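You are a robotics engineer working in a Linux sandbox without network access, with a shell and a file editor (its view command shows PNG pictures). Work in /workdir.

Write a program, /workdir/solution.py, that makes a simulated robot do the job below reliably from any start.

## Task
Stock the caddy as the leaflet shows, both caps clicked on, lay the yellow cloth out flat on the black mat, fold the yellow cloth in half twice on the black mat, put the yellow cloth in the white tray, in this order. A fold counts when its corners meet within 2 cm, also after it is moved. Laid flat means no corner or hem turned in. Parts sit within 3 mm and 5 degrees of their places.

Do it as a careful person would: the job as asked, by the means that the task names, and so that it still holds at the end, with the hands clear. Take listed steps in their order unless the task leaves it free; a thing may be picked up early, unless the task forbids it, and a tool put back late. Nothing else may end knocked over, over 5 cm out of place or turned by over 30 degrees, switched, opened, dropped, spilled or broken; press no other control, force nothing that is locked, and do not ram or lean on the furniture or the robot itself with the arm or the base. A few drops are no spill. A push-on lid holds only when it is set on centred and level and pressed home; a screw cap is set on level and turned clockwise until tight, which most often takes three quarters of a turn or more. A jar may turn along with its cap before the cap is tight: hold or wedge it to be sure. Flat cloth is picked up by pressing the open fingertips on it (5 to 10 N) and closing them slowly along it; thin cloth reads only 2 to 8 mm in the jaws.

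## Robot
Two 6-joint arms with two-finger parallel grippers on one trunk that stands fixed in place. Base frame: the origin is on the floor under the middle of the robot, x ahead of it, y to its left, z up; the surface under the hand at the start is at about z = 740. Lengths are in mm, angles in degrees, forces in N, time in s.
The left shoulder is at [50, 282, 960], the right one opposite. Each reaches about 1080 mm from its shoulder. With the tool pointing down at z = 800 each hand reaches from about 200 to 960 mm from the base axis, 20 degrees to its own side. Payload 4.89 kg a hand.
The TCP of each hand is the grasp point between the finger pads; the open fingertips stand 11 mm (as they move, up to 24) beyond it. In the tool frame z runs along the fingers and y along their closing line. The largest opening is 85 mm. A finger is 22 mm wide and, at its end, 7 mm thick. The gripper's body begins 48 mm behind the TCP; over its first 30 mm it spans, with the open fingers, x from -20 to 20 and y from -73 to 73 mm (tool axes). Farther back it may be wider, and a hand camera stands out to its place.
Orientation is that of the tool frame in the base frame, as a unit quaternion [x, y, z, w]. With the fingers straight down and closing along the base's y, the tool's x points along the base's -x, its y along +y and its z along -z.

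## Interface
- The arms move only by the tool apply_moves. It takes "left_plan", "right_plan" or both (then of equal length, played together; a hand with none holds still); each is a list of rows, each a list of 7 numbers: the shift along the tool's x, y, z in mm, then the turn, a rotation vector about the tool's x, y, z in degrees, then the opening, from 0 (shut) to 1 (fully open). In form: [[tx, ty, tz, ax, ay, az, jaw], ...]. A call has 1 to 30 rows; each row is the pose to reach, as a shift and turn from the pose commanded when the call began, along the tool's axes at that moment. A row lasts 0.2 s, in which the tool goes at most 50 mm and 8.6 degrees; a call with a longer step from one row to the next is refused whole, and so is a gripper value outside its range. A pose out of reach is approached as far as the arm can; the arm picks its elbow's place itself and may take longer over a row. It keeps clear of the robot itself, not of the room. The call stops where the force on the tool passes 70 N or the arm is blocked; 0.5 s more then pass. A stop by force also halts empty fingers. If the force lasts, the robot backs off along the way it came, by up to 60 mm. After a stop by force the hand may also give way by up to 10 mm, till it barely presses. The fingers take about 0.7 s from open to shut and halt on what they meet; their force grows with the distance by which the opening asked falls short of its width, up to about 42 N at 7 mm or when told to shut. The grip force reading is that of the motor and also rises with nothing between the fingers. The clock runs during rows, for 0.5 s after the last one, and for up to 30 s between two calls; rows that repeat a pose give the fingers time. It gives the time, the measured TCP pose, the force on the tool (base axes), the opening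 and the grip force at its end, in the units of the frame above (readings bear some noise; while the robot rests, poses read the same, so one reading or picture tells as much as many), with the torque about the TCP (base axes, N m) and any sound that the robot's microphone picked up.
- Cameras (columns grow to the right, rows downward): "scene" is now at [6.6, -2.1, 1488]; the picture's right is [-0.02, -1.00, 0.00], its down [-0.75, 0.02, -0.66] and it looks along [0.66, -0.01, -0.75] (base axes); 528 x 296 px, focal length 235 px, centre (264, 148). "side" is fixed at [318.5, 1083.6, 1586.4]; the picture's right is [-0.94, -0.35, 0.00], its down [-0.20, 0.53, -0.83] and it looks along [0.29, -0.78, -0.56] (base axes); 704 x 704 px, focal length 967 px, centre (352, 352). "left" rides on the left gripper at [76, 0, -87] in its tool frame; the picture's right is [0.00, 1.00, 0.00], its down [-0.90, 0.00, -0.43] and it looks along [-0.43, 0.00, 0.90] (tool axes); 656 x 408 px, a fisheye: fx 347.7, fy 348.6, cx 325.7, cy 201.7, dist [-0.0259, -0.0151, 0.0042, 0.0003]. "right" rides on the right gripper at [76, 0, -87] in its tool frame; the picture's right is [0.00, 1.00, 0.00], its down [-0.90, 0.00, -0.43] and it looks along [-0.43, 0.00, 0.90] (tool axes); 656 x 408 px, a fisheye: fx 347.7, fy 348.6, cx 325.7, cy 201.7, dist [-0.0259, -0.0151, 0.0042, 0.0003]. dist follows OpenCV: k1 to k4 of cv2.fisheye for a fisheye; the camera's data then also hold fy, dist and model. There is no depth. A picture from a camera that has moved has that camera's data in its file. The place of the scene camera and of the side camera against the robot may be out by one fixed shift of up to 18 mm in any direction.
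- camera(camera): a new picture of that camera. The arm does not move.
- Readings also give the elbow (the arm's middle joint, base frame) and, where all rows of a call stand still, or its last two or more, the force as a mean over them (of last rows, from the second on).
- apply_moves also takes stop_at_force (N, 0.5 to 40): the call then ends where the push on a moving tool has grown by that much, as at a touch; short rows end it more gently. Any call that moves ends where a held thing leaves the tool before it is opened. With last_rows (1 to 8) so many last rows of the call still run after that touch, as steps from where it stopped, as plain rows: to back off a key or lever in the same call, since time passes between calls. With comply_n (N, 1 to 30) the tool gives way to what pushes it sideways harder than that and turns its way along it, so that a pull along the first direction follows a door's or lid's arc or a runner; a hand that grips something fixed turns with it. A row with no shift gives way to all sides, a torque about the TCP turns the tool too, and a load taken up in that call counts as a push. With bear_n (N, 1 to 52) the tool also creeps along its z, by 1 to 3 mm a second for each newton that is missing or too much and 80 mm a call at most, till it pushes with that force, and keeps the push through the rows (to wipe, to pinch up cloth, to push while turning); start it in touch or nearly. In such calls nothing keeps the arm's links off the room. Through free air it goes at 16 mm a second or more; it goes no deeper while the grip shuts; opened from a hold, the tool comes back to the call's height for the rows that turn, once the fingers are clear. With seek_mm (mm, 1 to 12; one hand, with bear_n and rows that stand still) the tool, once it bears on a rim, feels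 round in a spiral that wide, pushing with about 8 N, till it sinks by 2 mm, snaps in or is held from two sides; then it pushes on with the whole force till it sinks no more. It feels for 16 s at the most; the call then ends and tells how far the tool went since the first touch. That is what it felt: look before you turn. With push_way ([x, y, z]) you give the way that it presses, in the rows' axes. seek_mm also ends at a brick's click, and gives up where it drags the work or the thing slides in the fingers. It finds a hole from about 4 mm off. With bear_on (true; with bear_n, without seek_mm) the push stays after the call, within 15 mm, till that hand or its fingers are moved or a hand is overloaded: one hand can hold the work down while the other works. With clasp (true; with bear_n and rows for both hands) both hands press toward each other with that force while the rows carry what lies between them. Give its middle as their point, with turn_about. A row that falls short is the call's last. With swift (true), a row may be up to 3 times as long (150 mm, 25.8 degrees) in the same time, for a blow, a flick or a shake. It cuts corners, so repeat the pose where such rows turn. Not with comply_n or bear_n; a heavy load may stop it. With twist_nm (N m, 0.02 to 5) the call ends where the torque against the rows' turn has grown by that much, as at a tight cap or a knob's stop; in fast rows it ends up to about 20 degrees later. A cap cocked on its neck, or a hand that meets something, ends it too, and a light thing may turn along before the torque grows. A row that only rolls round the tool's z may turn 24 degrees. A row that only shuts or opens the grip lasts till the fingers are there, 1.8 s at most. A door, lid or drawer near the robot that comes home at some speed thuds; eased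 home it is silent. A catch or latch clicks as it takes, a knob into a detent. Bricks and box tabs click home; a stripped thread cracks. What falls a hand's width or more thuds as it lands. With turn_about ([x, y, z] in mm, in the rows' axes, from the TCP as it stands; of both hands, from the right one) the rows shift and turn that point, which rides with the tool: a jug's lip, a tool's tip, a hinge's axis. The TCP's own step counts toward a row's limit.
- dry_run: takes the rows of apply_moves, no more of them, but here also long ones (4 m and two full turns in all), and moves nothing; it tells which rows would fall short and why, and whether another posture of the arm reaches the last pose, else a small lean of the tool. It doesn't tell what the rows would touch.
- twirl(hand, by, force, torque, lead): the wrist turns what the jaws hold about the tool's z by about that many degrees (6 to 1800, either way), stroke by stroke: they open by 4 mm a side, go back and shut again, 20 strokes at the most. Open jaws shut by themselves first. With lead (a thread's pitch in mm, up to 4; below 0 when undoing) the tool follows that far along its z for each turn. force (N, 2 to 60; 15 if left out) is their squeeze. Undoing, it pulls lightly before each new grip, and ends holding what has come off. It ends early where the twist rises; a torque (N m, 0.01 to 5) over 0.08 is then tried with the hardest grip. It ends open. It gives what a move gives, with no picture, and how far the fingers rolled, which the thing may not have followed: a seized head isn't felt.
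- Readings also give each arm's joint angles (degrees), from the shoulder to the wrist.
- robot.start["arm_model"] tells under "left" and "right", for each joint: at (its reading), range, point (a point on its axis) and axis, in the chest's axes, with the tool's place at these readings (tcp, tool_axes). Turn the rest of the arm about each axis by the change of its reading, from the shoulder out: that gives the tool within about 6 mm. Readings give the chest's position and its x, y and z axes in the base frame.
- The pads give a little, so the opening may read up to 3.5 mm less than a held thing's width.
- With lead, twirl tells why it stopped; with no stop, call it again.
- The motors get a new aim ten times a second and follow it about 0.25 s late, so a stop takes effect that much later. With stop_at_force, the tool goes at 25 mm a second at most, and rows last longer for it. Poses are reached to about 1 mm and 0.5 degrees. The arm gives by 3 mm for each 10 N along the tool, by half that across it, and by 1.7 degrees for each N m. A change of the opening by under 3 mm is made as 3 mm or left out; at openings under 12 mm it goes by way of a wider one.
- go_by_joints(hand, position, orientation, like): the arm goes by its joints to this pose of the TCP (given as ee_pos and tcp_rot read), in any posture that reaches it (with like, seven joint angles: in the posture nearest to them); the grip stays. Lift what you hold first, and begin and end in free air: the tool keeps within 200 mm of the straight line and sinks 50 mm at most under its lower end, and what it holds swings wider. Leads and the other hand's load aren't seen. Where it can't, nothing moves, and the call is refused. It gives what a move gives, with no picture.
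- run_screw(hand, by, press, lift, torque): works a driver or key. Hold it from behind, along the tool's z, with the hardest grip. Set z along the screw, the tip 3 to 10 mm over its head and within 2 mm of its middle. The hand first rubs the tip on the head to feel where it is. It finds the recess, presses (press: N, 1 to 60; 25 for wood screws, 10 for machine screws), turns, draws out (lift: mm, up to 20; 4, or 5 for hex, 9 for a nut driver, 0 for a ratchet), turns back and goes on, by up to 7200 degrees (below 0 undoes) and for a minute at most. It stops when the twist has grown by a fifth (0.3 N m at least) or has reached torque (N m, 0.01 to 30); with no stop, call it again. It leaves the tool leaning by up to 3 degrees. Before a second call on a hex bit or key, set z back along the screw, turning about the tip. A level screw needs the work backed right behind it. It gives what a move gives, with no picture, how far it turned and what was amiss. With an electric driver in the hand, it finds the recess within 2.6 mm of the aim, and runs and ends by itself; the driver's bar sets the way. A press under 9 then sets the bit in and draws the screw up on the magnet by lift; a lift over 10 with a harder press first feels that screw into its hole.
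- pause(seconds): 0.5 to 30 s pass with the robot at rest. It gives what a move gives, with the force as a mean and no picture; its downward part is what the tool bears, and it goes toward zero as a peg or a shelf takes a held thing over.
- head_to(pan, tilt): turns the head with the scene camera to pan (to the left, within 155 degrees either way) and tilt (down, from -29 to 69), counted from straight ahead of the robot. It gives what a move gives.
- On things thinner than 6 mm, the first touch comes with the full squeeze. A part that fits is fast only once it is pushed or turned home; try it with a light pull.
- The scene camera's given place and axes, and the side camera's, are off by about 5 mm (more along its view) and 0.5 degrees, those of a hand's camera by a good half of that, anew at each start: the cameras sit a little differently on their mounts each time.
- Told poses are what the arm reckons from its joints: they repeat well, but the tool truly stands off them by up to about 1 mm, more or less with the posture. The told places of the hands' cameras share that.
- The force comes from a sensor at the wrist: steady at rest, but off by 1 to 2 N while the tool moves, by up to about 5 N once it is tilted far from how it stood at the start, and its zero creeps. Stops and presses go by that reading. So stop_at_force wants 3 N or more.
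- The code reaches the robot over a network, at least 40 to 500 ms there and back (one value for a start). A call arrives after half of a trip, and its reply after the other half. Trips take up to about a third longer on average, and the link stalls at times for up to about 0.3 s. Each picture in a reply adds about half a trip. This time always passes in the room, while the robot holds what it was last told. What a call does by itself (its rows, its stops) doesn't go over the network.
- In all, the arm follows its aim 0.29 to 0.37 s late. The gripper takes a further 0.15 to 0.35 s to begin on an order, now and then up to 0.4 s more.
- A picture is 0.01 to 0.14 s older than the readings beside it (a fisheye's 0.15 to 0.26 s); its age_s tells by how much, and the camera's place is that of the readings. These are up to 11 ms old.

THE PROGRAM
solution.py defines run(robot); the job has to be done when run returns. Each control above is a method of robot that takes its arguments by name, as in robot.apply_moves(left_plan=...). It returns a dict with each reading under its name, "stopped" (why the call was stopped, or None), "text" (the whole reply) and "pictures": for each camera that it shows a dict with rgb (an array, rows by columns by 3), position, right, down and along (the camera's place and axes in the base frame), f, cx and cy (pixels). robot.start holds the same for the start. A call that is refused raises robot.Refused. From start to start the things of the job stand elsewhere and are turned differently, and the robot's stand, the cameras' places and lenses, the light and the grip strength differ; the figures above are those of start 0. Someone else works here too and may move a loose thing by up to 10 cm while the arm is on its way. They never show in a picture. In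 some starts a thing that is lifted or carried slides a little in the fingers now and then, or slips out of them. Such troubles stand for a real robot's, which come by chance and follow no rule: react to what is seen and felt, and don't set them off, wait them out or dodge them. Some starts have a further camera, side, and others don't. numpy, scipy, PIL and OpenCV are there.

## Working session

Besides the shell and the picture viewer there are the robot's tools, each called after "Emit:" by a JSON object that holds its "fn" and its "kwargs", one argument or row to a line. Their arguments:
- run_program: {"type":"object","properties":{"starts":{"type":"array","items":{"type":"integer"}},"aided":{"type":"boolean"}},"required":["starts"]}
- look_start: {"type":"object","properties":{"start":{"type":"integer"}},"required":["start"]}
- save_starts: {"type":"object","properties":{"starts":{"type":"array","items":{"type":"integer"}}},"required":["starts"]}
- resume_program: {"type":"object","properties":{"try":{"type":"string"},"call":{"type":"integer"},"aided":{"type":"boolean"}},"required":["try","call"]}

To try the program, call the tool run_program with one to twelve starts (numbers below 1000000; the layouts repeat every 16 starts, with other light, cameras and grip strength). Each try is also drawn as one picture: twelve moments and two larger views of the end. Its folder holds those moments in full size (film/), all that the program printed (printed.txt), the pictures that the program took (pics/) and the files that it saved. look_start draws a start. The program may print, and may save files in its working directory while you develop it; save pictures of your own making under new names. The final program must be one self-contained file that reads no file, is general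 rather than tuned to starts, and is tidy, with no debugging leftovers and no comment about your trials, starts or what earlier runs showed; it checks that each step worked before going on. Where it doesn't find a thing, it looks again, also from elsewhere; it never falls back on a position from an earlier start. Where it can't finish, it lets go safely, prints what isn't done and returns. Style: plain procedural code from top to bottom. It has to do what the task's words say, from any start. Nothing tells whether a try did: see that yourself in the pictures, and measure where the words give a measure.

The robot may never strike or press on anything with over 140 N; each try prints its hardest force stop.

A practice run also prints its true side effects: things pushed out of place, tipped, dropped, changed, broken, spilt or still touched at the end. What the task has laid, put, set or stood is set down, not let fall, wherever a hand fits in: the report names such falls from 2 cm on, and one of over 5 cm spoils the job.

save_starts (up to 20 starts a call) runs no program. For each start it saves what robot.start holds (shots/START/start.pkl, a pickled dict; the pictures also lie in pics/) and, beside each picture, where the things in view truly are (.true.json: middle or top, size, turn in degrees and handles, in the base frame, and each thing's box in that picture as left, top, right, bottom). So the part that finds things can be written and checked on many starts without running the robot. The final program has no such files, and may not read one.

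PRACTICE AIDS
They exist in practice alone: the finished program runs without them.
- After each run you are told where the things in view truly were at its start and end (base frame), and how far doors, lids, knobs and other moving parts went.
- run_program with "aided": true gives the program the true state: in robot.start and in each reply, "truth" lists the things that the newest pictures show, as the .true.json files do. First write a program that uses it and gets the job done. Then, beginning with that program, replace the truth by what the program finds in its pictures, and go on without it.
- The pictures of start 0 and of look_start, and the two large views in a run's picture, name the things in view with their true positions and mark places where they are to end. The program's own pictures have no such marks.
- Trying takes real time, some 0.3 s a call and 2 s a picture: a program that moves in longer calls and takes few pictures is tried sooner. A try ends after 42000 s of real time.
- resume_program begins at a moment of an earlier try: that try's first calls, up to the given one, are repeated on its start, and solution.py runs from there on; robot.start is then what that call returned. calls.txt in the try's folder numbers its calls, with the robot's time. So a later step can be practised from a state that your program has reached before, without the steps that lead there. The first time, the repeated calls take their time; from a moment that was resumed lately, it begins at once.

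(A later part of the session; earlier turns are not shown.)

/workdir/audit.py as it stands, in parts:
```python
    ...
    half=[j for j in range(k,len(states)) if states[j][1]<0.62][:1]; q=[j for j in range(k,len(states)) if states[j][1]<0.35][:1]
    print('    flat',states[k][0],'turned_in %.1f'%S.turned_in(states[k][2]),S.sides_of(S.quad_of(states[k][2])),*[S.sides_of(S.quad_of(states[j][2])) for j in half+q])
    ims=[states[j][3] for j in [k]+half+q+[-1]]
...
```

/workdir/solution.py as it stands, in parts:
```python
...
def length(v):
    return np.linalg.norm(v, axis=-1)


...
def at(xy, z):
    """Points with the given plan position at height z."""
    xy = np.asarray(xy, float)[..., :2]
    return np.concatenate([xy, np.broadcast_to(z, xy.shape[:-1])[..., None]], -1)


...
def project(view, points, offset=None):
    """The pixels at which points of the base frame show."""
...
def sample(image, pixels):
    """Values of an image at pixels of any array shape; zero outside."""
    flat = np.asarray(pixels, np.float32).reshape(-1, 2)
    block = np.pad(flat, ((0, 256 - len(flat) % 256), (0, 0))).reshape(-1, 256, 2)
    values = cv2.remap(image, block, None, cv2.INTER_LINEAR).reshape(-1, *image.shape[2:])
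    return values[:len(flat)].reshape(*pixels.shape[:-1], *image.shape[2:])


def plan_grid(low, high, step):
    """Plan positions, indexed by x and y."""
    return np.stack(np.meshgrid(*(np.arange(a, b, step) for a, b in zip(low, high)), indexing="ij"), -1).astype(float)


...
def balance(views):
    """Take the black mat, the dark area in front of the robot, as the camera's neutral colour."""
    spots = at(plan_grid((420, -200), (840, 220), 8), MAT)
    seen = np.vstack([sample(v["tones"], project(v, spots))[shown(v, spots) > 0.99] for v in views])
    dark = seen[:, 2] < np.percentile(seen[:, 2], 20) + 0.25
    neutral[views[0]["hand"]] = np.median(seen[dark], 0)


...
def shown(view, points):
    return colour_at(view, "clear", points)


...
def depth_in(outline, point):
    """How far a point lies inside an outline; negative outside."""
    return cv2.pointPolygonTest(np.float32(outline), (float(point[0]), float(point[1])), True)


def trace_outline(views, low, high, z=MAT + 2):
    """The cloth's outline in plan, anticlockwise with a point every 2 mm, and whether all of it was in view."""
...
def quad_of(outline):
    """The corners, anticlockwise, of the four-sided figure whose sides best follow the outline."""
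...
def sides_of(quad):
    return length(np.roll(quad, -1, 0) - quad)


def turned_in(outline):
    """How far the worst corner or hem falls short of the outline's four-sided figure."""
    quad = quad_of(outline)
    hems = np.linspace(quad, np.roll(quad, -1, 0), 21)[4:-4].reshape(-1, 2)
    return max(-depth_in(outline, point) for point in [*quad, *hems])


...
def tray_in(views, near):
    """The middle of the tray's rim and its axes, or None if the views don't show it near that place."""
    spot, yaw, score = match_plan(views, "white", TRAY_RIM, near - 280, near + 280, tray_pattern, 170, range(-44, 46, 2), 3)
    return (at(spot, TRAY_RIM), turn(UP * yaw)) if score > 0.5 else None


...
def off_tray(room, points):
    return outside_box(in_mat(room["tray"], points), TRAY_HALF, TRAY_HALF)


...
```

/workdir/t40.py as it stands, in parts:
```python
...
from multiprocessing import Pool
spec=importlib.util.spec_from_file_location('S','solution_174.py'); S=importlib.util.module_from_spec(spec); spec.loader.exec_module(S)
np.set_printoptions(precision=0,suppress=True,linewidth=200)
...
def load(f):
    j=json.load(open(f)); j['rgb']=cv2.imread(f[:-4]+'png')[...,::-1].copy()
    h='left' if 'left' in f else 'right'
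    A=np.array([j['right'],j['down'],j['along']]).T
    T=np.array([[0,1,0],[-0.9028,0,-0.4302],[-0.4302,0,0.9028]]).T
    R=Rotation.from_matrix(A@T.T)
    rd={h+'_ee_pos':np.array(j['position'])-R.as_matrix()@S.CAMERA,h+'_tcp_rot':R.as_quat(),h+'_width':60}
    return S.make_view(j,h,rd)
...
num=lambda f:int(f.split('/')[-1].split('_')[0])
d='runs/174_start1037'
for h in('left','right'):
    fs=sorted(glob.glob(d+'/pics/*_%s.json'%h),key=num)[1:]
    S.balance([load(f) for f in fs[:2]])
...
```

Emit:
{"fn": "run_program", "kwargs": {
  "starts": [1060,1061,1062,1063,1064,1065,1066,1067,1068,1069]
}}

```text
start 1060: the program ran to its end; ended at 763 s after 410 calls; force stops 0; side effects: none; picture: runs/177_start1060/film.png
truly, at the start (base frame, mm): cleaning caddy middle [605.0, 376.0, 756.0], turned -113.0 degrees; screen spray middle [434.0, 412.0, 792.0], turned 98.0 degrees; dusting brush middle [440.0, 339.0, 787.0], turned 55.0 degrees; swab tube middle [496.0, 359.0, 773.0], turned -36.0 degrees; spray cap middle [350.0, 437.0, 754.0], turned -151.0 degrees; swab tube top middle [504.0, 408.0, 750.0], turned -60.0 degrees; yellow cloth middle [838.0, -318.0, 760.0], its own corners [[835.0, -335.0, 741.0], [942.0, -280.0, 742.0], [858.0, -372.0, 768.0], [723.0, -353.0, 741.0]], 22% lying open; black mat top [584.0, 41.0, 742.0], turned -86.0 degrees; white tray top [540.0, -329.0, 744.0], turned -86.0 degrees; white tray middle [540.0, -329.0, 752.0], turned -86.0 degrees; bit packet middle [622.0, -503.0, 748.0], turned 0.0 degrees; pick tin middle [717.0, -496.0, 748.0], turned -86.0 degrees; battery packet middle [503.0, -512.0, 748.0], turned 7.0 degrees; leaflet middle [937.0, 81.0, 873.0], turned -85.0 degrees
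truly, at the end (base frame, mm): cleaning caddy middle [605.0, 376.0, 756.0], turned -113.0 degrees; screen spray middle [623.0, 419.0, 797.0], turned 98.0 degrees; dusting brush middle [604.0, 374.0, 793.0], turned 71.0 degrees; swab tube middle [587.0, 333.0, 779.0], turned -36.0 degrees; spray cap middle [623.0, 419.0, 840.0], turned -157.0 degrees; swab tube top middle [587.0, 333.0, 813.0], turned -69.0 degrees; yellow cloth middle [546.0, -333.0, 748.0], its own corners [[473.0, -266.0, 747.0], [474.0, -267.0, 745.0], [472.0, -267.0, 752.0], [472.0, -264.0, 749.0]], 26% lying open; black mat top [584.0, 41.0, 742.0], turned -86.0 degrees; white tray top [540.0, -329.0, 744.0], turned -86.0 degrees; battery packet middle [503.0, -512.0, 748.0], turned 7.0 degrees; white tray middle [540.0, -329.0, 752.0], turned -86.0 degrees; bit packet middle [622.0, -503.0, 748.0], turned 0.0 degrees; teal kit box inner wall middle [606.0, -628.0, 741.0], turned to -0.0 degrees (shut 90.0, open 0.0); teal kit box right front ear middle [483.0, -696.0, 741.0], turned to -0.0 degrees (shut 90.0, open 0.0); teal kit box wall top middle [608.0, -657.0, 741.0], turned to -0.0 degrees (shut 90.0, open 0.0); pick tin middle [717.0, -496.0, 748.0], turned -86.0 degrees
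truly, parts that move: teal kit box inner wall turns from 90 (shut) to 0 (open) degrees: -0 at the start, -0 to -0 on the way, -0 at the end; teal kit box right front ear turns from 90 (shut) to 0 (open) degrees: -0 at the start, -0 to -0 on the way, -0 at the end; teal kit box wall top turns from 90 (shut) to 0 (open) degrees: -0 at the start, -0 to -0 on the way, -0 at the end; teal kit box front wall turns from 90 (shut) to 0 (open) degrees: -0 at the start, -0 to -0 on the way, -0 at the end; teal kit box left front ear turns from 90 (shut) to 0 (open) degrees: -0 at the start, -0 to -0 on the way, -0 at the end
Done.

start 1061: the program ran to its end; ended at 943 s after 412 calls; force stops 0; side effects: none; picture: runs/177_start1061/film.png
truly, at the start (base frame, mm): cleaning caddy middle [638.0, 447.0, 756.0], turned -91.0 degrees; screen spray middle [776.0, 437.0, 792.0], turned -93.0 degrees; dusting brush middle [450.0, 435.0, 787.0], turned 81.0 degrees; swab tube middle [708.0, 440.0, 773.0], turned 35.0 degrees; spray cap middle [514.0, 379.0, 754.0], turned -151.0 degrees; swab tube top middle [737.0, 530.0, 750.0], turned 170.0 degrees; yellow cloth middle [933.0, -240.0, 761.0], its own corners [[910.0, -261.0, 741.0], [1008.0, -211.0, 742.0], [933.0, -291.0, 778.0], [852.0, -307.0, 741.0]], 20% lying open; black mat top [654.0, 117.0, 742.0], turned -87.0 degrees; white tray top [606.0, -252.0, 744.0], turned -87.0 degrees; white tray middle [606.0, -252.0, 752.0], turned -87.0 degrees; leaflet middle [1001.0, 186.0, 873.0], turned -85.0 degrees; battery packet middle [567.0, -434.0, 748.0], turned 6.0 degrees; bit packet middle [687.0, -427.0, 748.0], turned -1.0 degrees
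truly, at the end (base frame, mm): cleaning caddy middle [638.0, 447.0, 756.0], turned -91.0 degrees; screen spray middle [639.0, 494.0, 797.0], turned -136.0 degrees; dusting brush middle [638.0, 445.0, 793.0], turned 81.0 degrees; swab tube middle [638.0, 399.0, 779.0], turned -35.0 degrees; spray cap middle [639.0, 494.0, 840.0], turned -150.0 degrees; swab tube top middle [638.0, 399.0, 813.0], turned 96.0 degrees; yellow cloth middle [614.0, -255.0, 748.0], its own corners [[539.0, -193.0, 745.0], [539.0, -193.0, 748.0], [540.0, -185.0, 748.0], [539.0, -192.0, 749.0]], 26% lying open; black mat top [654.0, 117.0, 742.0], turned -87.0 degrees; white tray top [606.0, -252.0, 744.0], turned -87.0 degrees; battery packet middle [567.0, -434.0, 748.0], turned 6.0 degrees; teal kit box right front ear middle [546.0, -618.0, 741.0], turned to -0.0 degrees (shut 90.0, open 0.0); bit packet middle [687.0, -427.0, 748.0], turned -1.0 degrees; white tray middle [606.0, -252.0, 752.0], turned -87.0 degrees; teal kit box inner wall middle [670.0, -552.0, 741.0], turned to -0.0 degrees (shut 90.0, open 0.0); teal kit box wall top middle [671.0, -581.0, 741.0], turned to -0.0 degrees (shut 90.0, open 0.0); teal kit box front wall middle [673.0, -610.0, 741.0], turned to -0.0 degrees (shut 90.0, open 0.0)
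truly, parts that move: teal kit box right front ear turns from 90 (shut) to 0 (open) degrees: -0 at the start, -0 to -0 on the way, -0 at the end; teal kit box inner wall turns from 90 (shut) to 0 (open) degrees: -0 at the start, -0 to -0 on the way, -0 at the end; teal kit box wall top turns from 90 (shut) to 0 (open) degrees: -0 at the start, -0 to -0 on the way, -0 at the end; teal kit box front wall turns from 90 (shut) to 0 (open) degrees: -0 at the start, -0 to -0 on the way, -0 at the end; teal kit box left front ear turns from 90 (shut) to 0 (open) degrees: -0 at the start, -0 to -0 on the way, -0 at the end
Done.

start 1062: the program ran to its end; ended at 850 s after 411 calls; force stops 0; side effects: none; picture: runs/177_start1062/film.png
truly, at the start (base frame, mm): cleaning caddy middle [575.0, 273.0, 758.0], turned 92.0 degrees; screen spray middle [444.0, 349.0, 792.0], turned -5.0 degrees; dusting brush middle [384.0, 336.0, 787.0], turned -24.0 degrees; swab tube middle [483.0, 403.0, 773.0], turned 154.0 degrees; spray cap middle [559.0, 406.0, 754.0], turned 136.0 degrees; swab tube top middle [789.0, 355.0, 750.0], turned 104.0 degrees; yellow cloth middle [755.0, -411.0, 769.0], its own corners [[743.0, -405.0, 741.0], [828.0, -366.0, 744.0], [693.0, -391.0, 748.0], [647.0, -396.0, 742.0]], 20% lying open; black mat top [558.0, -3.0, 742.0], turned -97.0 degrees; white tray top [445.0, -357.0, 744.0], turned -97.0 degrees; white tray middle [445.0, -357.0, 752.0], turned -97.0 degrees; bit packet middle [493.0, -544.0, 748.0], turned -11.0 degrees; pick tin middle [587.0, -555.0, 748.0], turned -97.0 degrees; battery packet middle [374.0, -529.0, 748.0], turned -4.0 degrees; leaflet middle [912.0, -9.0, 873.0], turned -99.0 degrees
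truly, at the end (base frame, mm): cleaning caddy middle [575.0, 273.0, 758.0], turned 92.0 degrees; screen spray middle [578.0, 226.0, 800.0], turned 45.0 degrees; dusting brush middle [575.0, 276.0, 794.0], turned -24.0 degrees; swab tube middle [574.0, 319.0, 780.0], turned 154.0 degrees; spray cap middle [578.0, 227.0, 842.0], turned 136.0 degrees; swab tube top middle [574.0, 320.0, 813.0], turned 107.0 degrees; yellow cloth middle [450.0, -361.0, 748.0], its own corners [[388.0, -285.0, 745.0], [394.0, -286.0, 759.0], [392.0, -280.0, 747.0], [389.0, -284.0, 747.0]], 27% lying open; black mat top [558.0, -3.0, 742.0], turned -97.0 degrees; white tray top [445.0, -357.0, 744.0], turned -97.0 degrees; white tray middle [445.0, -357.0, 752.0], turned -97.0 degrees; battery packet middle [374.0, -529.0, 748.0], turned -4.0 degrees; bit packet middle [493.0, -544.0, 748.0], turned -11.0 degrees; pick tin middle [587.0, -555.0, 748.0], turned -97.0 degrees; teal kit box inner wall middle [453.0, -664.0, 741.0], turned to -0.0 degrees (shut 90.0, open 0.0); teal kit box wall top middle [450.0, -692.0, 741.0], turned to -0.0 degrees (shut 90.0, open 0.0); teal kit box front wall middle [446.0, -722.0, 741.0], turned to -0.0 degrees (shut 90.0, open 0.0)
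truly, parts that move: teal kit box inner wall turns from 90 (shut) to 0 (open) degrees: -0 at the start, -0 to -0 on the way, -0 at the end; teal kit box wall top turns from 90 (shut) to 0 (open) degrees: -0 at the start, -0 to -0 on the way, -0 at the end; teal kit box front wall turns from 90 (shut) to 0 (open) degrees: -0 at the start, -0 to -0 on the way, -0 at the end; teal kit box left front ear turns from 90 (shut) to 0 (open) degrees: -0 at the start, -0 to -0 on the way, -0 at the end; teal kit box right front ear turns from 90 (shut) to 0 (open) degrees: -0 at the start, -0 to -0 on the way, -0 at the end
Done.

start 1063: the program ran to its end; ended at 1816 s after 829 calls; force stops 0; side effects: none; picture: runs/177_start1063/film.png
truly, at the start (base frame, mm): cleaning caddy middle [762.0, 356.0, 756.0], turned -176.0 degrees; screen spray middle [602.0, 297.0, 792.0], turned -162.0 degrees; dusting brush middle [596.0, 376.0, 787.0], turned -50.0 degrees; swab tube middle [529.0, 302.0, 773.0], turned -17.0 degrees; spray cap middle [476.0, 247.0, 754.0], turned -140.0 degrees; swab tube top middle [539.0, 361.0, 750.0], turned 76.0 degrees; yellow cloth middle [883.0, -337.0, 763.0], its own corners [[873.0, -345.0, 741.0], [982.0, -318.0, 742.0], [879.0, -392.0, 774.0], [778.0, -367.0, 741.0]], 23% lying open; black mat top [697.0, -37.0, 742.0], turned -90.0 degrees; white tray top [626.0, -402.0, 744.0], turned -90.0 degrees; white tray middle [626.0, -402.0, 752.0], turned -90.0 degrees
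truly, at the end (base frame, mm): cleaning caddy middle [762.0, 356.0, 756.0], turned -176.0 degrees; screen spray middle [809.0, 359.0, 797.0], turned -121.0 degrees; dusting brush middle [760.0, 355.0, 793.0], turned -50.0 degrees; swab tube middle [715.0, 352.0, 779.0], turned -17.0 degrees; spray cap middle [809.0, 359.0, 840.0], turned -139.0 degrees; swab tube top middle [715.0, 352.0, 813.0], turned 77.0 degrees; yellow cloth middle [632.0, -407.0, 748.0], its own corners [[562.0, -335.0, 745.0], [567.0, -336.0, 751.0], [568.0, -333.0, 749.0], [566.0, -334.0, 746.0]], 26% lying open; black mat top [697.0, -37.0, 742.0], turned -90.0 degrees; white tray top [626.0, -402.0, 744.0], turned -90.0 degrees; battery packet middle [576.0, -582.0, 748.0], turned 3.0 degrees; white tray middle [626.0, -402.0, 752.0], turned -90.0 degrees; bit packet middle [696.0, -582.0, 748.0], turned -4.0 degrees; teal kit box right front ear middle [542.0, -764.0, 741.0], turned to -0.0 degrees (shut 90.0, open 0.0); teal kit box inner wall middle [670.0, -706.0, 741.0], turned to -0.0 degrees (shut 90.0, open 0.0)
truly, parts that move: teal kit box right front ear turns from 90 (shut) to 0 (open) degrees: -0 at the start, -0 to -0 on the way, -0 at the end; teal kit box inner wall turns from 90 (shut) to 0 (open) degrees: -0 at the start, -0 to -0 on the way, -0 at the end; teal kit box wall top turns from 90 (shut) to 0 (open) degrees: -0 at the start, -0 to -0 on the way, -0 at the end; teal kit box left front ear turns from 90 (shut) to 0 (open) degrees: -0 at the start, -0 to -0 on the way, -0 at the end; teal kit box front wall turns from 90 (shut) to 0 (open) degrees: -0 at the start, -0 to -0 on the way, -0 at the end
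Done.

start 1064: the program ran to its end; ended at 1355 s after 662 calls; force stops 0; side effects: none; picture: runs/177_start1064/film.png
truly, at the start (base frame, mm): cleaning caddy middle [664.0, 370.0, 758.0], turned -174.0 degrees; screen spray middle [504.0, 373.0, 792.0], turned -68.0 degrees; dusting brush middle [439.0, 490.0, 787.0], turned -144.0 degrees; swab tube middle [437.0, 438.0, 773.0], turned 3.0 degrees; spray cap middle [390.0, 396.0, 754.0], turned 176.0 degrees; swab tube top middle [689.0, 496.0, 750.0], turned -33.0 degrees; yellow cloth middle [835.0, -195.0, 763.0], its own corners [[826.0, -211.0, 741.0], [935.0, -186.0, 741.0], [865.0, -206.0, 800.0], [724.0, -208.0, 741.0]], 22% lying open; black mat top [595.0, 105.0, 742.0], turned -84.0 degrees; white tray top [563.0, -265.0, 744.0], turned -84.0 degrees; white tray middle [563.0, -265.0, 752.0], turned -84.0 degrees; battery packet middle [531.0, -449.0, 748.0], turned 9.0 degrees; bit packet middle [650.0, -437.0, 748.0], turned 2.0 degrees; pick tin middle [745.0, -428.0, 748.0], turned -84.0 degrees
truly, at the end (base frame, mm): cleaning caddy middle [665.0, 370.0, 758.0], turned -174.0 degrees; screen spray middle [712.0, 377.0, 799.0], turned -69.0 degrees; dusting brush middle [663.0, 372.0, 794.0], turned 156.0 degrees; swab tube middle [618.0, 365.0, 781.0], turned 1.0 degrees; spray cap middle [712.0, 379.0, 842.0], turned 174.0 degrees; swab tube top middle [618.0, 367.0, 814.0], turned -37.0 degrees; yellow cloth middle [569.0, -273.0, 748.0], its own corners [[505.0, -199.0, 748.0], [494.0, -211.0, 747.0], [494.0, -210.0, 745.0], [496.0, -208.0, 746.0]], 27% lying open; black mat top [595.0, 105.0, 742.0], turned -84.0 degrees; white tray top [563.0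, -265.0, 744.0], turned -84.0 degrees; battery packet middle [531.0, -449.0, 748.0], turned 9.0 degrees; bit packet middle [650.0, -437.0, 748.0], turned 2.0 degrees; teal kit box right front ear middle [517.0, -634.0, 741.0], turned to -0.0 degrees (shut 90.0, open 0.0); white tray middle [563.0, -265.0, 752.0], turned -84.0 degrees; teal kit box inner wall middle [638.0, -563.0, 741.0], turned to -0.0 degrees (shut 90.0, open 0.0); teal kit box wall top middle [641.0, -592.0, 741.0], turned to -0.0 degrees (shut 90.0, open 0.0); teal kit box front wall middle [644.0, -621.0, 741.0], turned to -0.0 degrees (shut 90.0, open 0.0)
truly, parts that move: teal kit box right front ear turns from 90 (shut) to 0 (open) degrees: -0 at the start, -0 to -0 on the way, -0 at the end; teal kit box inner wall turns from 90 (shut) to 0 (open) degrees: -0 at the start, -0 to -0 on the way, -0 at the end; teal kit box wall top turns from 90 (shut) to 0 (open) degrees: -0 at the start, -0 to -0 on the way, -0 at the end; teal kit box front wall turns from 90 (shut) to 0 (open) degrees: -0 at the start, -0 to -0 on the way, -0 at the end; teal kit box left front ear turns from 90 (shut) to 0 (open) degrees: -0 at the start, -0 to -0 on the way, -0 at the end
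Done.

start 1065: the program ran to its end; ended at 782 s after 383 calls; force stops 0; side effects: none; picture: runs/177_start1065/film.png
truly, at the start (base frame, mm): cleaning caddy middle [606.0, 279.0, 756.0], turned -42.0 degrees; screen spray middle [373.0, 345.0, 792.0], turned 1.0 degrees; dusting brush middle [487.0, 252.0, 787.0], turned 44.0 degrees; swab tube middle [698.0, 179.0, 773.0], turned 6.0 degrees; spray cap middle [400.0, 204.0, 754.0], turned -92.0 degrees; swab tube top middle [405.0, 256.0, 750.0], turned -113.0 degrees; yellow cloth middle [755.0, -367.0, 760.0], its own corners [[737.0, -380.0, 741.0], [836.0, -323.0, 742.0], [739.0, -433.0, 755.0], [671.0, -440.0, 743.0]], 19% lying open; black mat top [556.0, -87.0, 742.0], turned -88.0 degrees; white tray top [498.0, -454.0, 744.0], turned -88.0 degrees; white tray middle [498.0, -454.0, 752.0], turned -88.0 degrees; bit packet middle [574.0, -631.0, 748.0], turned -2.0 degrees; pick tin middle [668.0, -628.0, 748.0], turned -88.0 degrees; battery packet middle [454.0, -635.0, 748.0], turned 5.0 degrees; leaflet middle [917.0, -17.0, 873.0], turned -88.0 degrees
truly, at the end (base frame, mm): cleaning caddy middle [606.0, 279.0, 756.0], turned -42.0 degrees; screen spray middle [573.0, 310.0, 797.0], turned 0.0 degrees; dusting brush middle [607.0, 277.0, 793.0], turned 49.0 degrees; swab tube middle [642.0, 248.0, 779.0], turned 3.0 degrees; spray cap middle [573.0, 310.0, 840.0], turned -91.0 degrees; swab tube top middle [642.0, 248.0, 813.0], turned -116.0 degrees; yellow cloth middle [504.0, -462.0, 748.0], its own corners [[432.0, -397.0, 745.0], [433.0, -395.0, 750.0], [434.0, -390.0, 751.0], [432.0, -395.0, 752.0]], 26% lying open; black mat top [556.0, -87.0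, 742.0], turned -88.0 degrees; white tray top [498.0, -454.0, 744.0], turned -88.0 degrees; white tray middle [498.0, -454.0, 752.0], turned -88.0 degrees; battery packet middle [454.0, -635.0, 748.0], turned 5.0 degrees; bit packet middle [574.0, -631.0, 748.0], turned -2.0 degrees; pick tin middle [668.0, -628.0, 748.0], turned -88.0 degrees; teal kit box inner wall middle [553.0, -756.0, 741.0], turned to -0.0 degrees (shut 90.0, open 0.0); teal kit box wall top middle [553.0, -785.0, 741.0], turned to -0.0 degrees (shut 90.0, open 0.0)
truly, parts that move: teal kit box inner wall turns from 90 (shut) to 0 (open) degrees: -0 at the start, -0 to -0 on the way, -0 at the end; teal kit box wall top turns from 90 (shut) to 0 (open) degrees: -0 at the start, -0 to -0 on the way, -0 at the end; teal kit box left front ear turns from 90 (shut) to 0 (open) degrees: -0 at the start, -0 to -0 on the way, -0 at the end; teal kit box front wall turns from 90 (shut) to 0 (open) degrees: -0 at the start, -0 to -0 on the way, -0 at the end; teal kit box right front ear turns from 90 (shut) to 0 (open) degrees: -0 at the start, -0 to -0 on the way, -0 at the end
Done.

start 1066: the program ran to its end; ended at 816 s after 345 calls; force stops 0; side effects: none; picture: runs/177_start1066/film.png
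truly, at the start (base frame, mm): cleaning caddy middle [627.0, 406.0, 756.0], turned -164.0 degrees; screen spray middle [761.0, 353.0, 792.0], turned 1.0 degrees; dusting brush middle [484.0, 330.0, 787.0], turned -70.0 degrees; swab tube middle [700.0, 296.0, 773.0], turned 176.0 degrees; spray cap middle [567.0, 301.0, 754.0], turned 152.0 degrees; swab tube top middle [476.0, 413.0, 750.0], turned 157.0 degrees; yellow cloth middle [932.0, -305.0, 765.0], its own corners [[919.0, -321.0, 742.0], [1030.0, -302.0, 742.0], [907.0, -366.0, 741.0], [839.0, -339.0, 741.0]], 19% lying open; black mat top [652.0, 14.0, 742.0], turned -88.0 degrees; white tray top [597.0, -354.0, 744.0], turned -88.0 degrees; white tray middle [597.0, -354.0, 752.0], turned -88.0 degrees; bit packet middle [675.0, -531.0, 748.0], turned -2.0 degrees; pick tin middle [770.0, -527.0, 748.0], turned -88.0 degrees; battery packet middle [555.0, -536.0, 748.0], turned 5.0 degrees; teal kit box inner wall middle [655.0, -656.0, 741.0], turned to -0.0 degrees (shut 90.0, open 0.0); teal kit box wall top middle [656.0, -684.0, 741.0], turned to -0.0 degrees (shut 90.0, open 0.0)
truly, at the end (base frame, mm): cleaning caddy middle [627.0, 406.0, 756.0], turned -164.0 degrees; screen spray middle [672.0, 418.0, 797.0], turned 1.0 degrees; dusting brush middle [625.0, 405.0, 793.0], turned -70.0 degrees; swab tube middle [583.0, 393.0, 779.0], turned 176.0 degrees; spray cap middle [672.0, 418.0, 840.0], turned 126.0 degrees; swab tube top middle [583.0, 393.0, 813.0], turned 152.0 degrees; yellow cloth middle [603.0, -356.0, 748.0], its own corners [[530.0, -286.0, 745.0], [534.0, -283.0, 750.0], [534.0, -284.0, 751.0], [534.0, -292.0, 758.0]], 27% lying open; black mat top [652.0, 14.0, 742.0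], turned -88.0 degrees; white tray top [597.0, -354.0, 744.0], turned -88.0 degrees; battery packet middle [555.0, -536.0, 748.0], turned 5.0 degrees; white tray middle [597.0, -354.0, 752.0], turned -88.0 degrees; bit packet middle [675.0, -531.0, 748.0], turned -2.0 degrees; teal kit box right front ear middle [530.0, -719.0, 741.0], turned to -0.0 degrees (shut 90.0, open 0.0); teal kit box inner wall middle [655.0, -656.0, 741.0], turned to -0.0 degrees (shut 90.0, open 0.0); teal kit box wall top middle [656.0, -684.0, 741.0], turned to -0.0 degrees (shut 90.0, open 0.0); pick tin middle [770.0, -527.0, 748.0], turned -88.0 degrees
truly, parts that move: teal kit box inner wall turns from 90 (shut) to 0 (open) degrees: -0 at the start, -0 to -0 on the way, -0 at the end; teal kit box wall top turns from 90 (shut) to 0 (open) degrees: -0 at the start, -0 to -0 on the way, -0 at the end; teal kit box right front ear turns from 90 (shut) to 0 (open) degrees: -0 at the start, -0 to -0 on the way, -0 at the end; teal kit box left front ear turns from 90 (shut) to 0 (open) degrees: -0 at the start, -0 to -0 on the way, -0 at the end; teal kit box front wall turns from 90 (shut) to 0 (open) degrees: -0 at the start, -0 to -0 on the way, -0 at the end
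Done.

start 1067: the program ran to its end; ended at 813 s after 394 calls; force stops 0; side effects: none; picture: runs/177_start1067/film.png
truly, at the start (base frame, mm): cleaning caddy middle [624.0, 347.0, 758.0], turned -39.0 degrees; screen spray middle [757.0, 410.0, 792.0], turned 102.0 degrees; dusting brush middle [837.0, 482.0, 787.0], turned 87.0 degrees; swab tube middle [496.0, 387.0, 773.0], turned -35.0 degrees; spray cap middle [579.0, 457.0, 754.0], turned 111.0 degrees; swab tube top middle [524.0, 451.0, 750.0], turned 31.0 degrees; yellow cloth middle [916.0, -341.0, 761.0], its own corners [[905.0, -341.0, 741.0], [1033.0, -357.0, 742.0], [865.0, -395.0, 768.0], [814.0, -316.0, 741.0]], 22% lying open; black mat top [692.0, 84.0, 742.0], turned -90.0 degrees; white tray top [624.0, -281.0, 744.0], turned -90.0 degrees; white tray middle [624.0, -281.0, 752.0], turned -90.0 degrees; battery packet middle [575.0, -462.0, 748.0], turned 3.0 degrees; bit packet middle [695.0, -461.0, 748.0], turned -4.0 degrees
truly, at the end (base frame, mm): cleaning caddy middle [624.0, 347.0, 758.0], turned -39.0 degrees; screen spray middle [588.0, 378.0, 798.0], turned 103.0 degrees; dusting brush middle [626.0, 347.0, 794.0], turned 86.0 degrees; swab tube middle [660.0, 319.0, 781.0], turned -36.0 degrees; spray cap middle [588.0, 379.0, 841.0], turned -54.0 degrees; swab tube top middle [660.0, 320.0, 815.0], turned -173.0 degrees; yellow cloth middle [632.0, -285.0, 749.0], its own corners [[564.0, -210.0, 749.0], [564.0, -219.0, 745.0], [569.0, -213.0, 746.0], [564.0, -209.0, 747.0]], 26% lying open; black mat top [692.0, 84.0, 742.0], turned -90.0 degrees; white tray top [624.0, -281.0, 744.0], turned -90.0 degrees; battery packet middle [575.0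, -462.0, 748.0], turned 3.0 degrees; teal kit box right front ear middle [544.0, -644.0, 741.0], turned to -0.0 degrees (shut 90.0, open 0.0); white tray middle [624.0, -281.0, 752.0], turned -90.0 degrees; bit packet middle [695.0, -461.0, 748.0], turned -4.0 degrees; teal kit box inner wall middle [671.0, -585.0, 741.0], turned to -0.0 degrees (shut 90.0, open 0.0); teal kit box wall top middle [671.0, -614.0, 741.0], turned to -0.0 degrees (shut 90.0, open 0.0); teal kit box front wall middle [672.0, -643.0, 741.0], turned to -0.0 degrees (shut 90.0, open 0.0)
truly, parts that move: teal kit box right front ear turns from 90 (shut) to 0 (open) degrees: -0 at the start, -0 to -0 on the way, -0 at the end; teal kit box inner wall turns from 90 (shut) to 0 (open) degrees: -0 at the start, -0 to -0 on the way, -0 at the end; teal kit box wall top turns from 90 (shut) to 0 (open) degrees: -0 at the start, -0 to -0 on the way, -0 at the end; teal kit box front wall turns from 90 (shut) to 0 (open) degrees: -0 at the start, -0 to -0 on the way, -0 at the end; teal kit box left front ear turns from 90 (shut) to 0 (open) degrees: -0 at the start, -0 to -0 on the way, -0 at the end
Done.

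start 1068: the program ran to its end; ended at 952 s after 458 calls; force stops 0; side effects: none; picture: runs/177_start1068/film.png
truly, at the start (base frame, mm): cleaning caddy middle [772.0, 423.0, 756.0], turned -150.0 degrees; screen spray middle [655.0, 368.0, 792.0], turned -106.0 degrees; dusting brush middle [443.0, 408.0, 787.0], turned 29.0 degrees; swab tube middle [428.0, 331.0, 773.0], turned -173.0 degrees; spray cap middle [544.0, 409.0, 754.0], turned -91.0 degrees; swab tube top middle [552.0, 459.0, 750.0], turned 160.0 degrees; yellow cloth middle [827.0, -258.0, 762.0], its own corners [[810.0, -275.0, 741.0], [918.0, -250.0, 742.0], [744.0, -300.0, 756.0], [725.0, -297.0, 741.0]], 17% lying open; black mat top [621.0, 53.0, 742.0], turned -87.0 degrees; white tray top [568.0, -315.0, 744.0], turned -87.0 degrees; white tray middle [568.0, -315.0, 752.0], turned -87.0 degrees; pick tin middle [742.0, -487.0, 748.0], turned -87.0 degrees; bit packet middle [647.0, -491.0, 748.0], turned -1.0 degrees; battery packet middle [527.0, -497.0, 748.0], turned 6.0 degrees; teal kit box inner wall middle [628.0, -616.0, 741.0], turned to -0.0 degrees (shut 90.0, open 0.0); teal kit box wall top middle [629.0, -645.0, 741.0], turned to -0.0 degrees (shut 90.0, open 0.0)
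truly, at the end (base frame, mm): cleaning caddy middle [772.0, 423.0, 756.0], turned -150.0 degrees; screen spray middle [812.0, 446.0, 797.0], turned -105.0 degrees; dusting brush middle [770.0, 421.0, 793.0], turned 29.0 degrees; swab tube middle [731.0, 399.0, 779.0], turned -173.0 degrees; spray cap middle [812.0, 446.0, 840.0], turned -88.0 degrees; swab tube top middle [731.0, 399.0, 813.0], turned 163.0 degrees; yellow cloth middle [575.0, -319.0, 748.0], its own corners [[502.0, -254.0, 745.0], [503.0, -253.0, 746.0], [503.0, -248.0, 748.0], [502.0, -252.0, 750.0]], 26% lying open; black mat top [621.0, 53.0, 742.0], turned -87.0 degrees; white tray top [568.0, -315.0, 744.0], turned -87.0 degrees; battery packet middle [527.0, -497.0, 748.0], turned 6.0 degrees; white tray middle [568.0, -315.0, 752.0], turned -87.0 degrees; bit packet middle [647.0, -491.0, 748.0], turned -1.0 degrees; teal kit box right front ear middle [503.0, -680.0, 741.0], turned to -0.0 degrees (shut 90.0, open 0.0); teal kit box inner wall middle [628.0, -616.0, 741.0], turned to -0.0 degrees (shut 90.0, open 0.0); teal kit box wall top middle [629.0, -645.0, 741.0], turned to -0.0 degrees (shut 90.0, open 0.0); teal kit box front wall middle [630.0, -674.0, 741.0], turned to -0.0 degrees (shut 90.0, open 0.0)
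truly, parts that move: teal kit box inner wall turns from 90 (shut) to 0 (open) degrees: -0 at the start, -0 to -0 on the way, -0 at the end; teal kit box wall top turns from 90 (shut) to 0 (open) degrees: -0 at the start, -0 to -0 on the way, -0 at the end; teal kit box right front ear turns from 90 (shut) to 0 (open) degrees: -0 at the start, -0 to -0 on the way, -0 at the end; teal kit box front wall turns from 90 (shut) to 0 (open) degrees: -0 at the start, -0 to -0 on the way, -0 at the end; teal kit box left front ear turns from 90 (shut) to 0 (open) degrees: -0 at the start, -0 to -0 on the way, -0 at the end
Done.

start 1069: the program ran to its end; ended at 1272 s after 619 calls; force stops 0; side effects: none; picture: runs/177_start1069/film.png
truly, at the start (base frame, mm): cleaning caddy middle [632.0, 345.0, 756.0], turned -159.0 degrees; screen spray middle [446.0, 381.0, 792.0], turned 48.0 degrees; dusting brush middle [457.0, 293.0, 787.0], turned -67.0 degrees; swab tube middle [377.0, 400.0, 773.0], turned -48.0 degrees; spray cap middle [508.0, 278.0, 754.0], turned -163.0 degrees; swab tube top middle [502.0, 353.0, 750.0], turned 119.0 degrees; yellow cloth middle [763.0, -336.0, 758.0], its own corners [[743.0, -331.0, 741.0], [867.0, -298.0, 742.0], [777.0, -389.0, 743.0], [666.0, -419.0, 741.0]], 25% lying open; black mat top [602.0, -15.0, 742.0], turned -90.0 degrees; white tray top [530.0, -380.0, 744.0], turned -90.0 degrees; white tray middle [530.0, -380.0, 752.0], turned -90.0 degrees; pick tin middle [693.0, -561.0, 748.0], turned -90.0 degrees; bit packet middle [598.0, -560.0, 748.0], turned -4.0 degrees; battery packet middle [478.0, -559.0, 748.0], turned 3.0 degrees; leaflet middle [961.0, -45.0, 873.0], turned -91.0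 degrees
truly, at the end (base frame, mm): cleaning caddy middle [632.0, 345.0, 756.0], turned -159.0 degrees; screen spray middle [677.0, 362.0, 797.0], turned 27.0 degrees; dusting brush middle [630.0, 344.0, 793.0], turned -62.0 degrees; swab tube middle [589.0, 328.0, 779.0], turned -46.0 degrees; spray cap middle [677.0, 362.0, 840.0], turned -164.0 degrees; swab tube top middle [589.0, 328.0, 813.0], turned 124.0 degrees; yellow cloth middle [536.0, -386.0, 751.0], its own corners [[475.0, -313.0, 746.0], [475.0, -314.0, 745.0], [478.0, -310.0, 751.0], [477.0, -306.0, 745.0]], 26% lying open; black mat top [602.0, -15.0, 742.0], turned -90.0 degrees; white tray top [530.0, -380.0, 744.0], turned -90.0 degrees; white tray middle [530.0, -380.0, 752.0], turned -90.0 degrees; battery packet middle [478.0, -559.0, 748.0], turned 3.0 degrees; bit packet middle [598.0, -560.0, 748.0], turned -4.0 degrees; teal kit box inner wall middle [573.0, -684.0, 741.0], turned to -0.0 degrees (shut 90.0, open 0.0); pick tin middle [693.0, -561.0, 748.0], turned -90.0 degrees; teal kit box right front ear middle [445.0, -741.0, 741.0], turned to -0.0 degrees (shut 90.0, open 0.0); teal kit box wall top middle [572.0, -713.0, 741.0], turned to -0.0 degrees (shut 90.0, open 0.0)
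truly, parts that move: teal kit box inner wall turns from 90 (shut) to 0 (open) degrees: -0 at the start, -0 to -0 on the way, -0 at the end; teal kit box right front ear turns from 90 (shut) to 0 (open) degrees: -0 at the start, -0 to -0 on the way, -0 at the end; teal kit box wall top turns from 90 (shut) to 0 (open) degrees: -0 at the start, -0 to -0 on the way, -0 at the end; teal kit box left front ear turns from 90 (shut) to 0 (open) degrees: -0 at the start, -0 to -0 on the way, -0 at the end; teal kit box front wall turns from 90 (shut) to 0 (open) degrees: -0 at the start, -0 to -0 on the way, -0 at the end
Done.
```

```bash
cd /workdir && timeout 280 python3 audit.py 177 | cut -c1-260; cmp solution.py runs/177_start1069/solution.py && echo same; grep -n "trace(\|keep(\|open(\|truth\|pickle" solution.py | grep -v "trace_outline\|is_open\|nearly_open" | head; grep -n "^import\|^from" solution.py
```

```text
1060 225:0.22 314:1.00 342:1.00 364:0.51 379:0.49 397:0.26 413:0.26 430:0.26 455:0.25
    flat 314 turned_in 4.0 [285. 294. 290. 292.] [292. 151. 296. 139.] [148. 150. 146. 148.]
1061 180:0.20 313:1.02 331:1.02 339:1.02 359:1.02 374:0.99 392:0.52 407:0.50 425:0.26 440:0.26 460:0.26
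    flat 359 turned_in 2.2 [288. 296. 296. 292.] [298. 147. 299. 149.] [149. 143. 149. 150.]
1062 186:0.27 206:0.61 329:1.05 357:1.00 379:0.53 394:0.51 416:0.26 431:0.27 456:0.27
    flat 329 turned_in 9.3 [296. 302. 299. 293.] [149. 304. 145. 302.] [145. 151. 147. 153.]
1063 181:0.21 298:0.35 406:0.98 418:0.98 426:0.98 446:0.99 467:0.97 483:0.99 510:0.98 527:0.49 542:0.48 560:0.26 575:0.25 595:0.26 738:0.99 764:1.00 772:1.00 792:1.01 806:0.98 824:0.52 838:0.48 855:0.26 871:0.25 890:0.25
    flat 792 turned_in 4.2 [292. 291. 294. 290.] [293. 146. 294. 150.] [149. 147. 148. 150.]
1064 192:0.21 288:1.04 315:1.02 338:0.51 353:0.50 375:0.26 482:1.03 490:1.03 499:1.03 519:1.04 542:1.02 562:1.04 580:1.04 596:1.04 604:1.05 619:1.00 640:0.53 655:0.51 677:0.26 692:0.27 716:0.27
    flat 604 turned_in 8.6 [296. 299. 294. 298.] [302. 145. 304. 148.] [156. 146. 150. 146.]
1065 214:0.18 303:1.03 331:1.02 349:0.52 364:0.52 386:0.27 402:0.27 426:0.26
    flat 303 turned_in 4.4 [292. 294. 297. 294.] [309. 148. 294. 143.] [153. 146. 153. 148.]
1066 181:0.17 271:1.02 299:1.01 317:0.52 331:0.50 349:0.27 365:0.26 389:0.25
    flat 271 turned_in 4.5 [293. 288. 296. 295.] [302. 146. 296. 148.] [152. 150. 149. 150.]
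1067 184:0.22 237:0.39 324:1.02 352:1.00 370:0.52 385:0.50 402:0.26 418:0.26 438:0.27
    flat 324 turned_in 3.5 [285. 294. 297. 294.] [149. 301. 142. 298.] [150. 148. 149. 148.]
1068 209:0.16 332:1.01 350:1.01 367:1.01 387:1.03 402:1.00 420:0.52 434:0.51 456:0.26 472:0.26 485:0.26 505:0.26
    flat 387 turned_in 3.5 [291. 294. 296. 294.] [299. 148. 295. 147.] [150. 148. 148. 150.]
1069 180:0.24 200:0.25 289:1.00 298:1.00 306:1.00 327:1.00 352:0.98 370:0.51 385:0.49 402:0.26 418:0.26 432:0.26 452:0.26 561:1.01 587:0.99 605:0.51 619:0.49 637:0.26 652:0.26 672:0.25
    flat 561 turned_in 3.4 [293. 294. 292. 284.] [147. 298. 141. 295.] [147. 146. 149. 150.]
same
2:import cv2
3:import numpy as np
4:from scipy.optimize import least_squares
5:from scipy.spatial.transform import Rotation
```

View /workdir/v/audit.png

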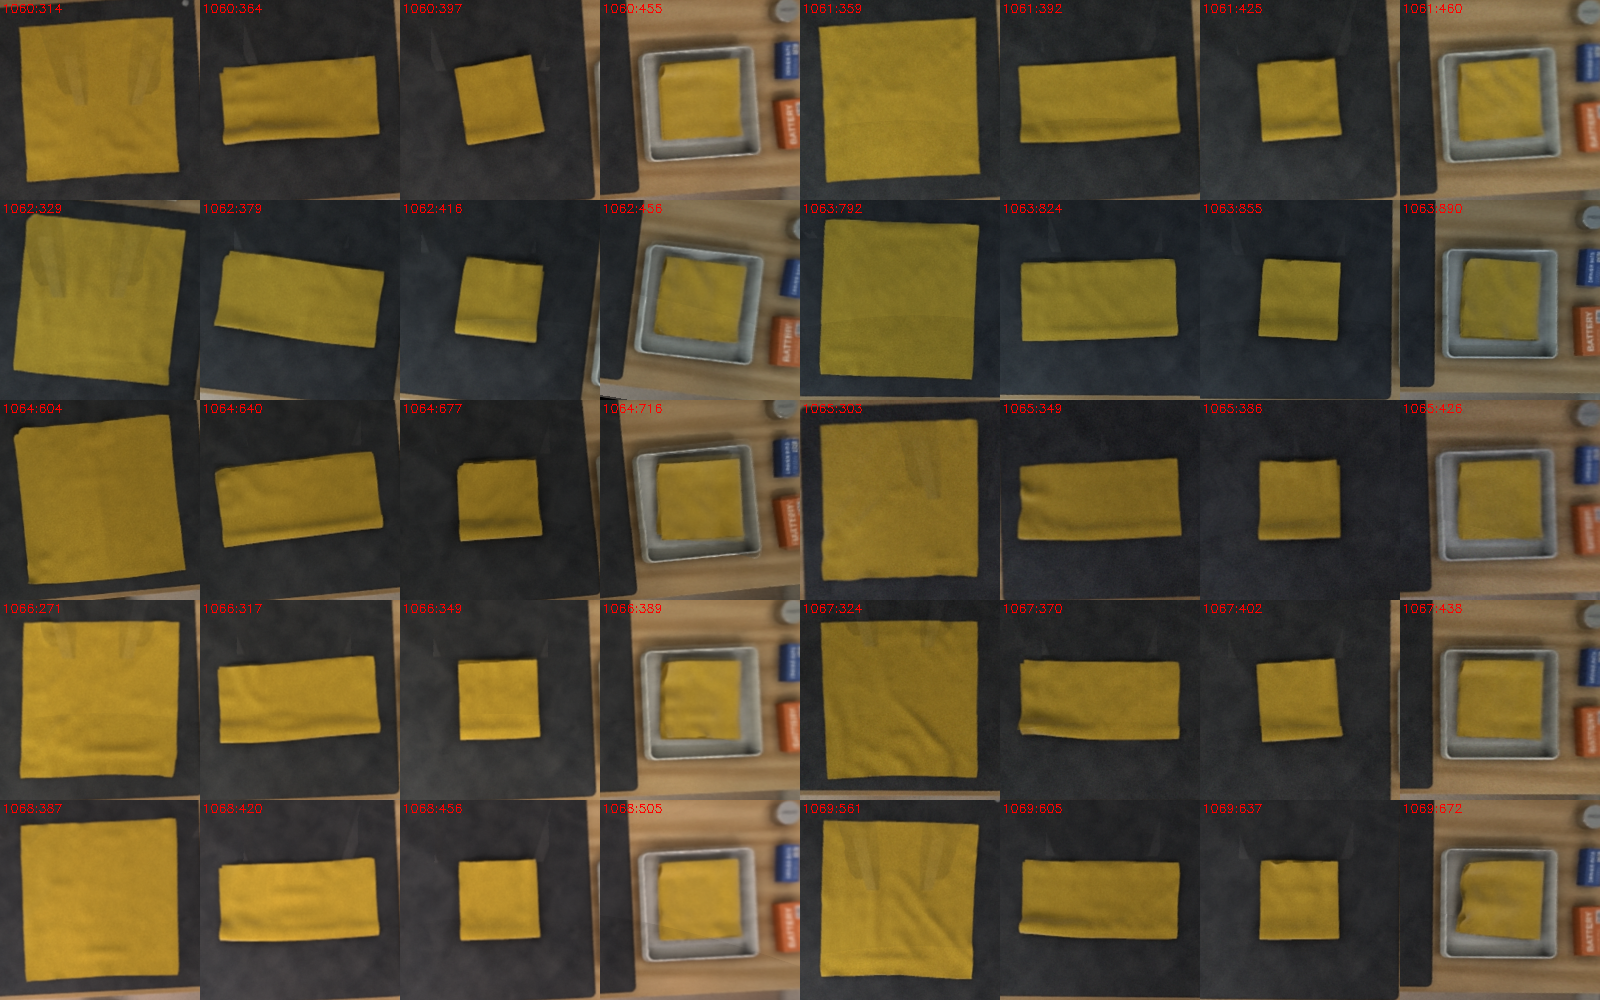

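```bash
cd /workdir && cat > t47.py <<'EOF'
exec(open('t40.py').read().replace('solution_174.py','solution.py').split("d='runs/174_start1037'")[0])
def setup(st):
    d='runs/177_start%d'%st; P={}
    for h in('left','right'):
        fs=sorted(glob.glob(d+'/pics/*_%s.json'%h),key=num)[1:]; S.balance([load(f) for f in fs[:2]]); P.update({num(f):f for f in fs})
    return P
def lab(im,t): im=np.ascontiguousarray(im); cv2.putText(im,t,(2,12),0,.42,(0,0,255),1); return im
def crop(v,p,t,mm=40):
    px=S.project(v,S.at(p,744)); r=int(mm*348/S.length(v['position']-S.at(p,744)))
    return lab(cv2.resize(cv2.getRectSubPix(np.uint8(v['rgb'][...,::-1]).copy(),(2*r,2*r),tuple(map(float,px))),(210,210),interpolation=cv2.INTER_CUBIC),t)
rows=[]
for st,n0,lo,hi in((1062,329,329,360),(1064,288,288,317),(1064,604,545,622)):
    P=setup(st); o,_=S.trace_outline([load(P[n0]),load(P[n0+2])],np.array([280,-600]),np.array([1000,400]))
    q=S.quad_of(o); gaps=[-S.depth_in(o,c) for c in q]; print(st,n0,'corner gaps',np.array(gaps),'turned_in %.1f'%S.turned_in(o))
    c=q[np.argmax(gaps)]
    ims=[crop(load(P[n0+2]),c,'%d:%d'%(st,n0+2))]
    for n in sorted(P):
        if n0+2<n<hi:
            v=load(P[n])
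            if v['position'][2]<1000:
                cs=[k for k in q if S.shown(v,S.at(k,744)[None])[0]>.5]
                if cs:
                    k=min(cs,key=lambda k:S.length(v['position'][:2]-k)); ims.append(crop(v,k,'%d%s'%(n,'*'*bool(np.allclose(k,c)))))
    rows.append(np.hstack((ims+[np.zeros_like(ims[0])]*6)[:6]))
ims=[]
for st,ns in((1063,(595,610)),(1064,(375,378)),(1069,(452,466))):
    P=setup(st); z=lambda n:json.load(open(P[n]))['position'][2]
    g=[n for n in sorted(P) if ns[0]<=n<ns[1] and abs(z(n)-1140)<3][:1] or [ns[0],ns[0]+2]
    V=[load(P[n]) for n in g]; zz=756 if len(g)==1 else 744
    o,_=S.trace_outline(V,np.array([280,-600]),np.array([850,300]),zz); q=S.quad_of(o); c=o.mean(0); t=S.tray_in(V,c) if len(g)==1 else None
    print(st,g,S.sides_of(q),'ragged %.1f blunt %.1f'%(max(abs(S.depth_in(q,p)) for p in o),max(-S.depth_in(o,k) for k in q)),t and S.off_tray({'tray':t},o).max())
    gr=S.at(S.plan_grid(c-105,c+106,.5)[:420,:420],zz); ims.append(lab(S.sample(V[-1]['rgb'],S.project(V[-1],gr)).astype(np.uint8)[::-1,::-1,::-1],'%d rejected'%st))
rows.append(np.hstack(ims)); cv2.imwrite('v/t47.png',np.vstack(rows))
EOF
timeout 200 python3 t47.py
```

```text
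1062 329 corner gaps [1. 3. 9. 4.] turned_in 9.4
1064 288 corner gaps [ 2. -1.  6.  6.] turned_in 6.3
1064 604 corner gaps [6. 4. 2. 9.] turned_in 8.8
1063 [599] [142. 141. 141. 145.] ragged 8.6 blunt 11.0 -15.162764590758798
1064 [375, 377] [153. 144. 148. 149.] ragged 11.8 blunt 13.5 None
1069 [456] [146. 145. 144. 143.] ragged 12.8 blunt 15.6 -15.862472988549484
```

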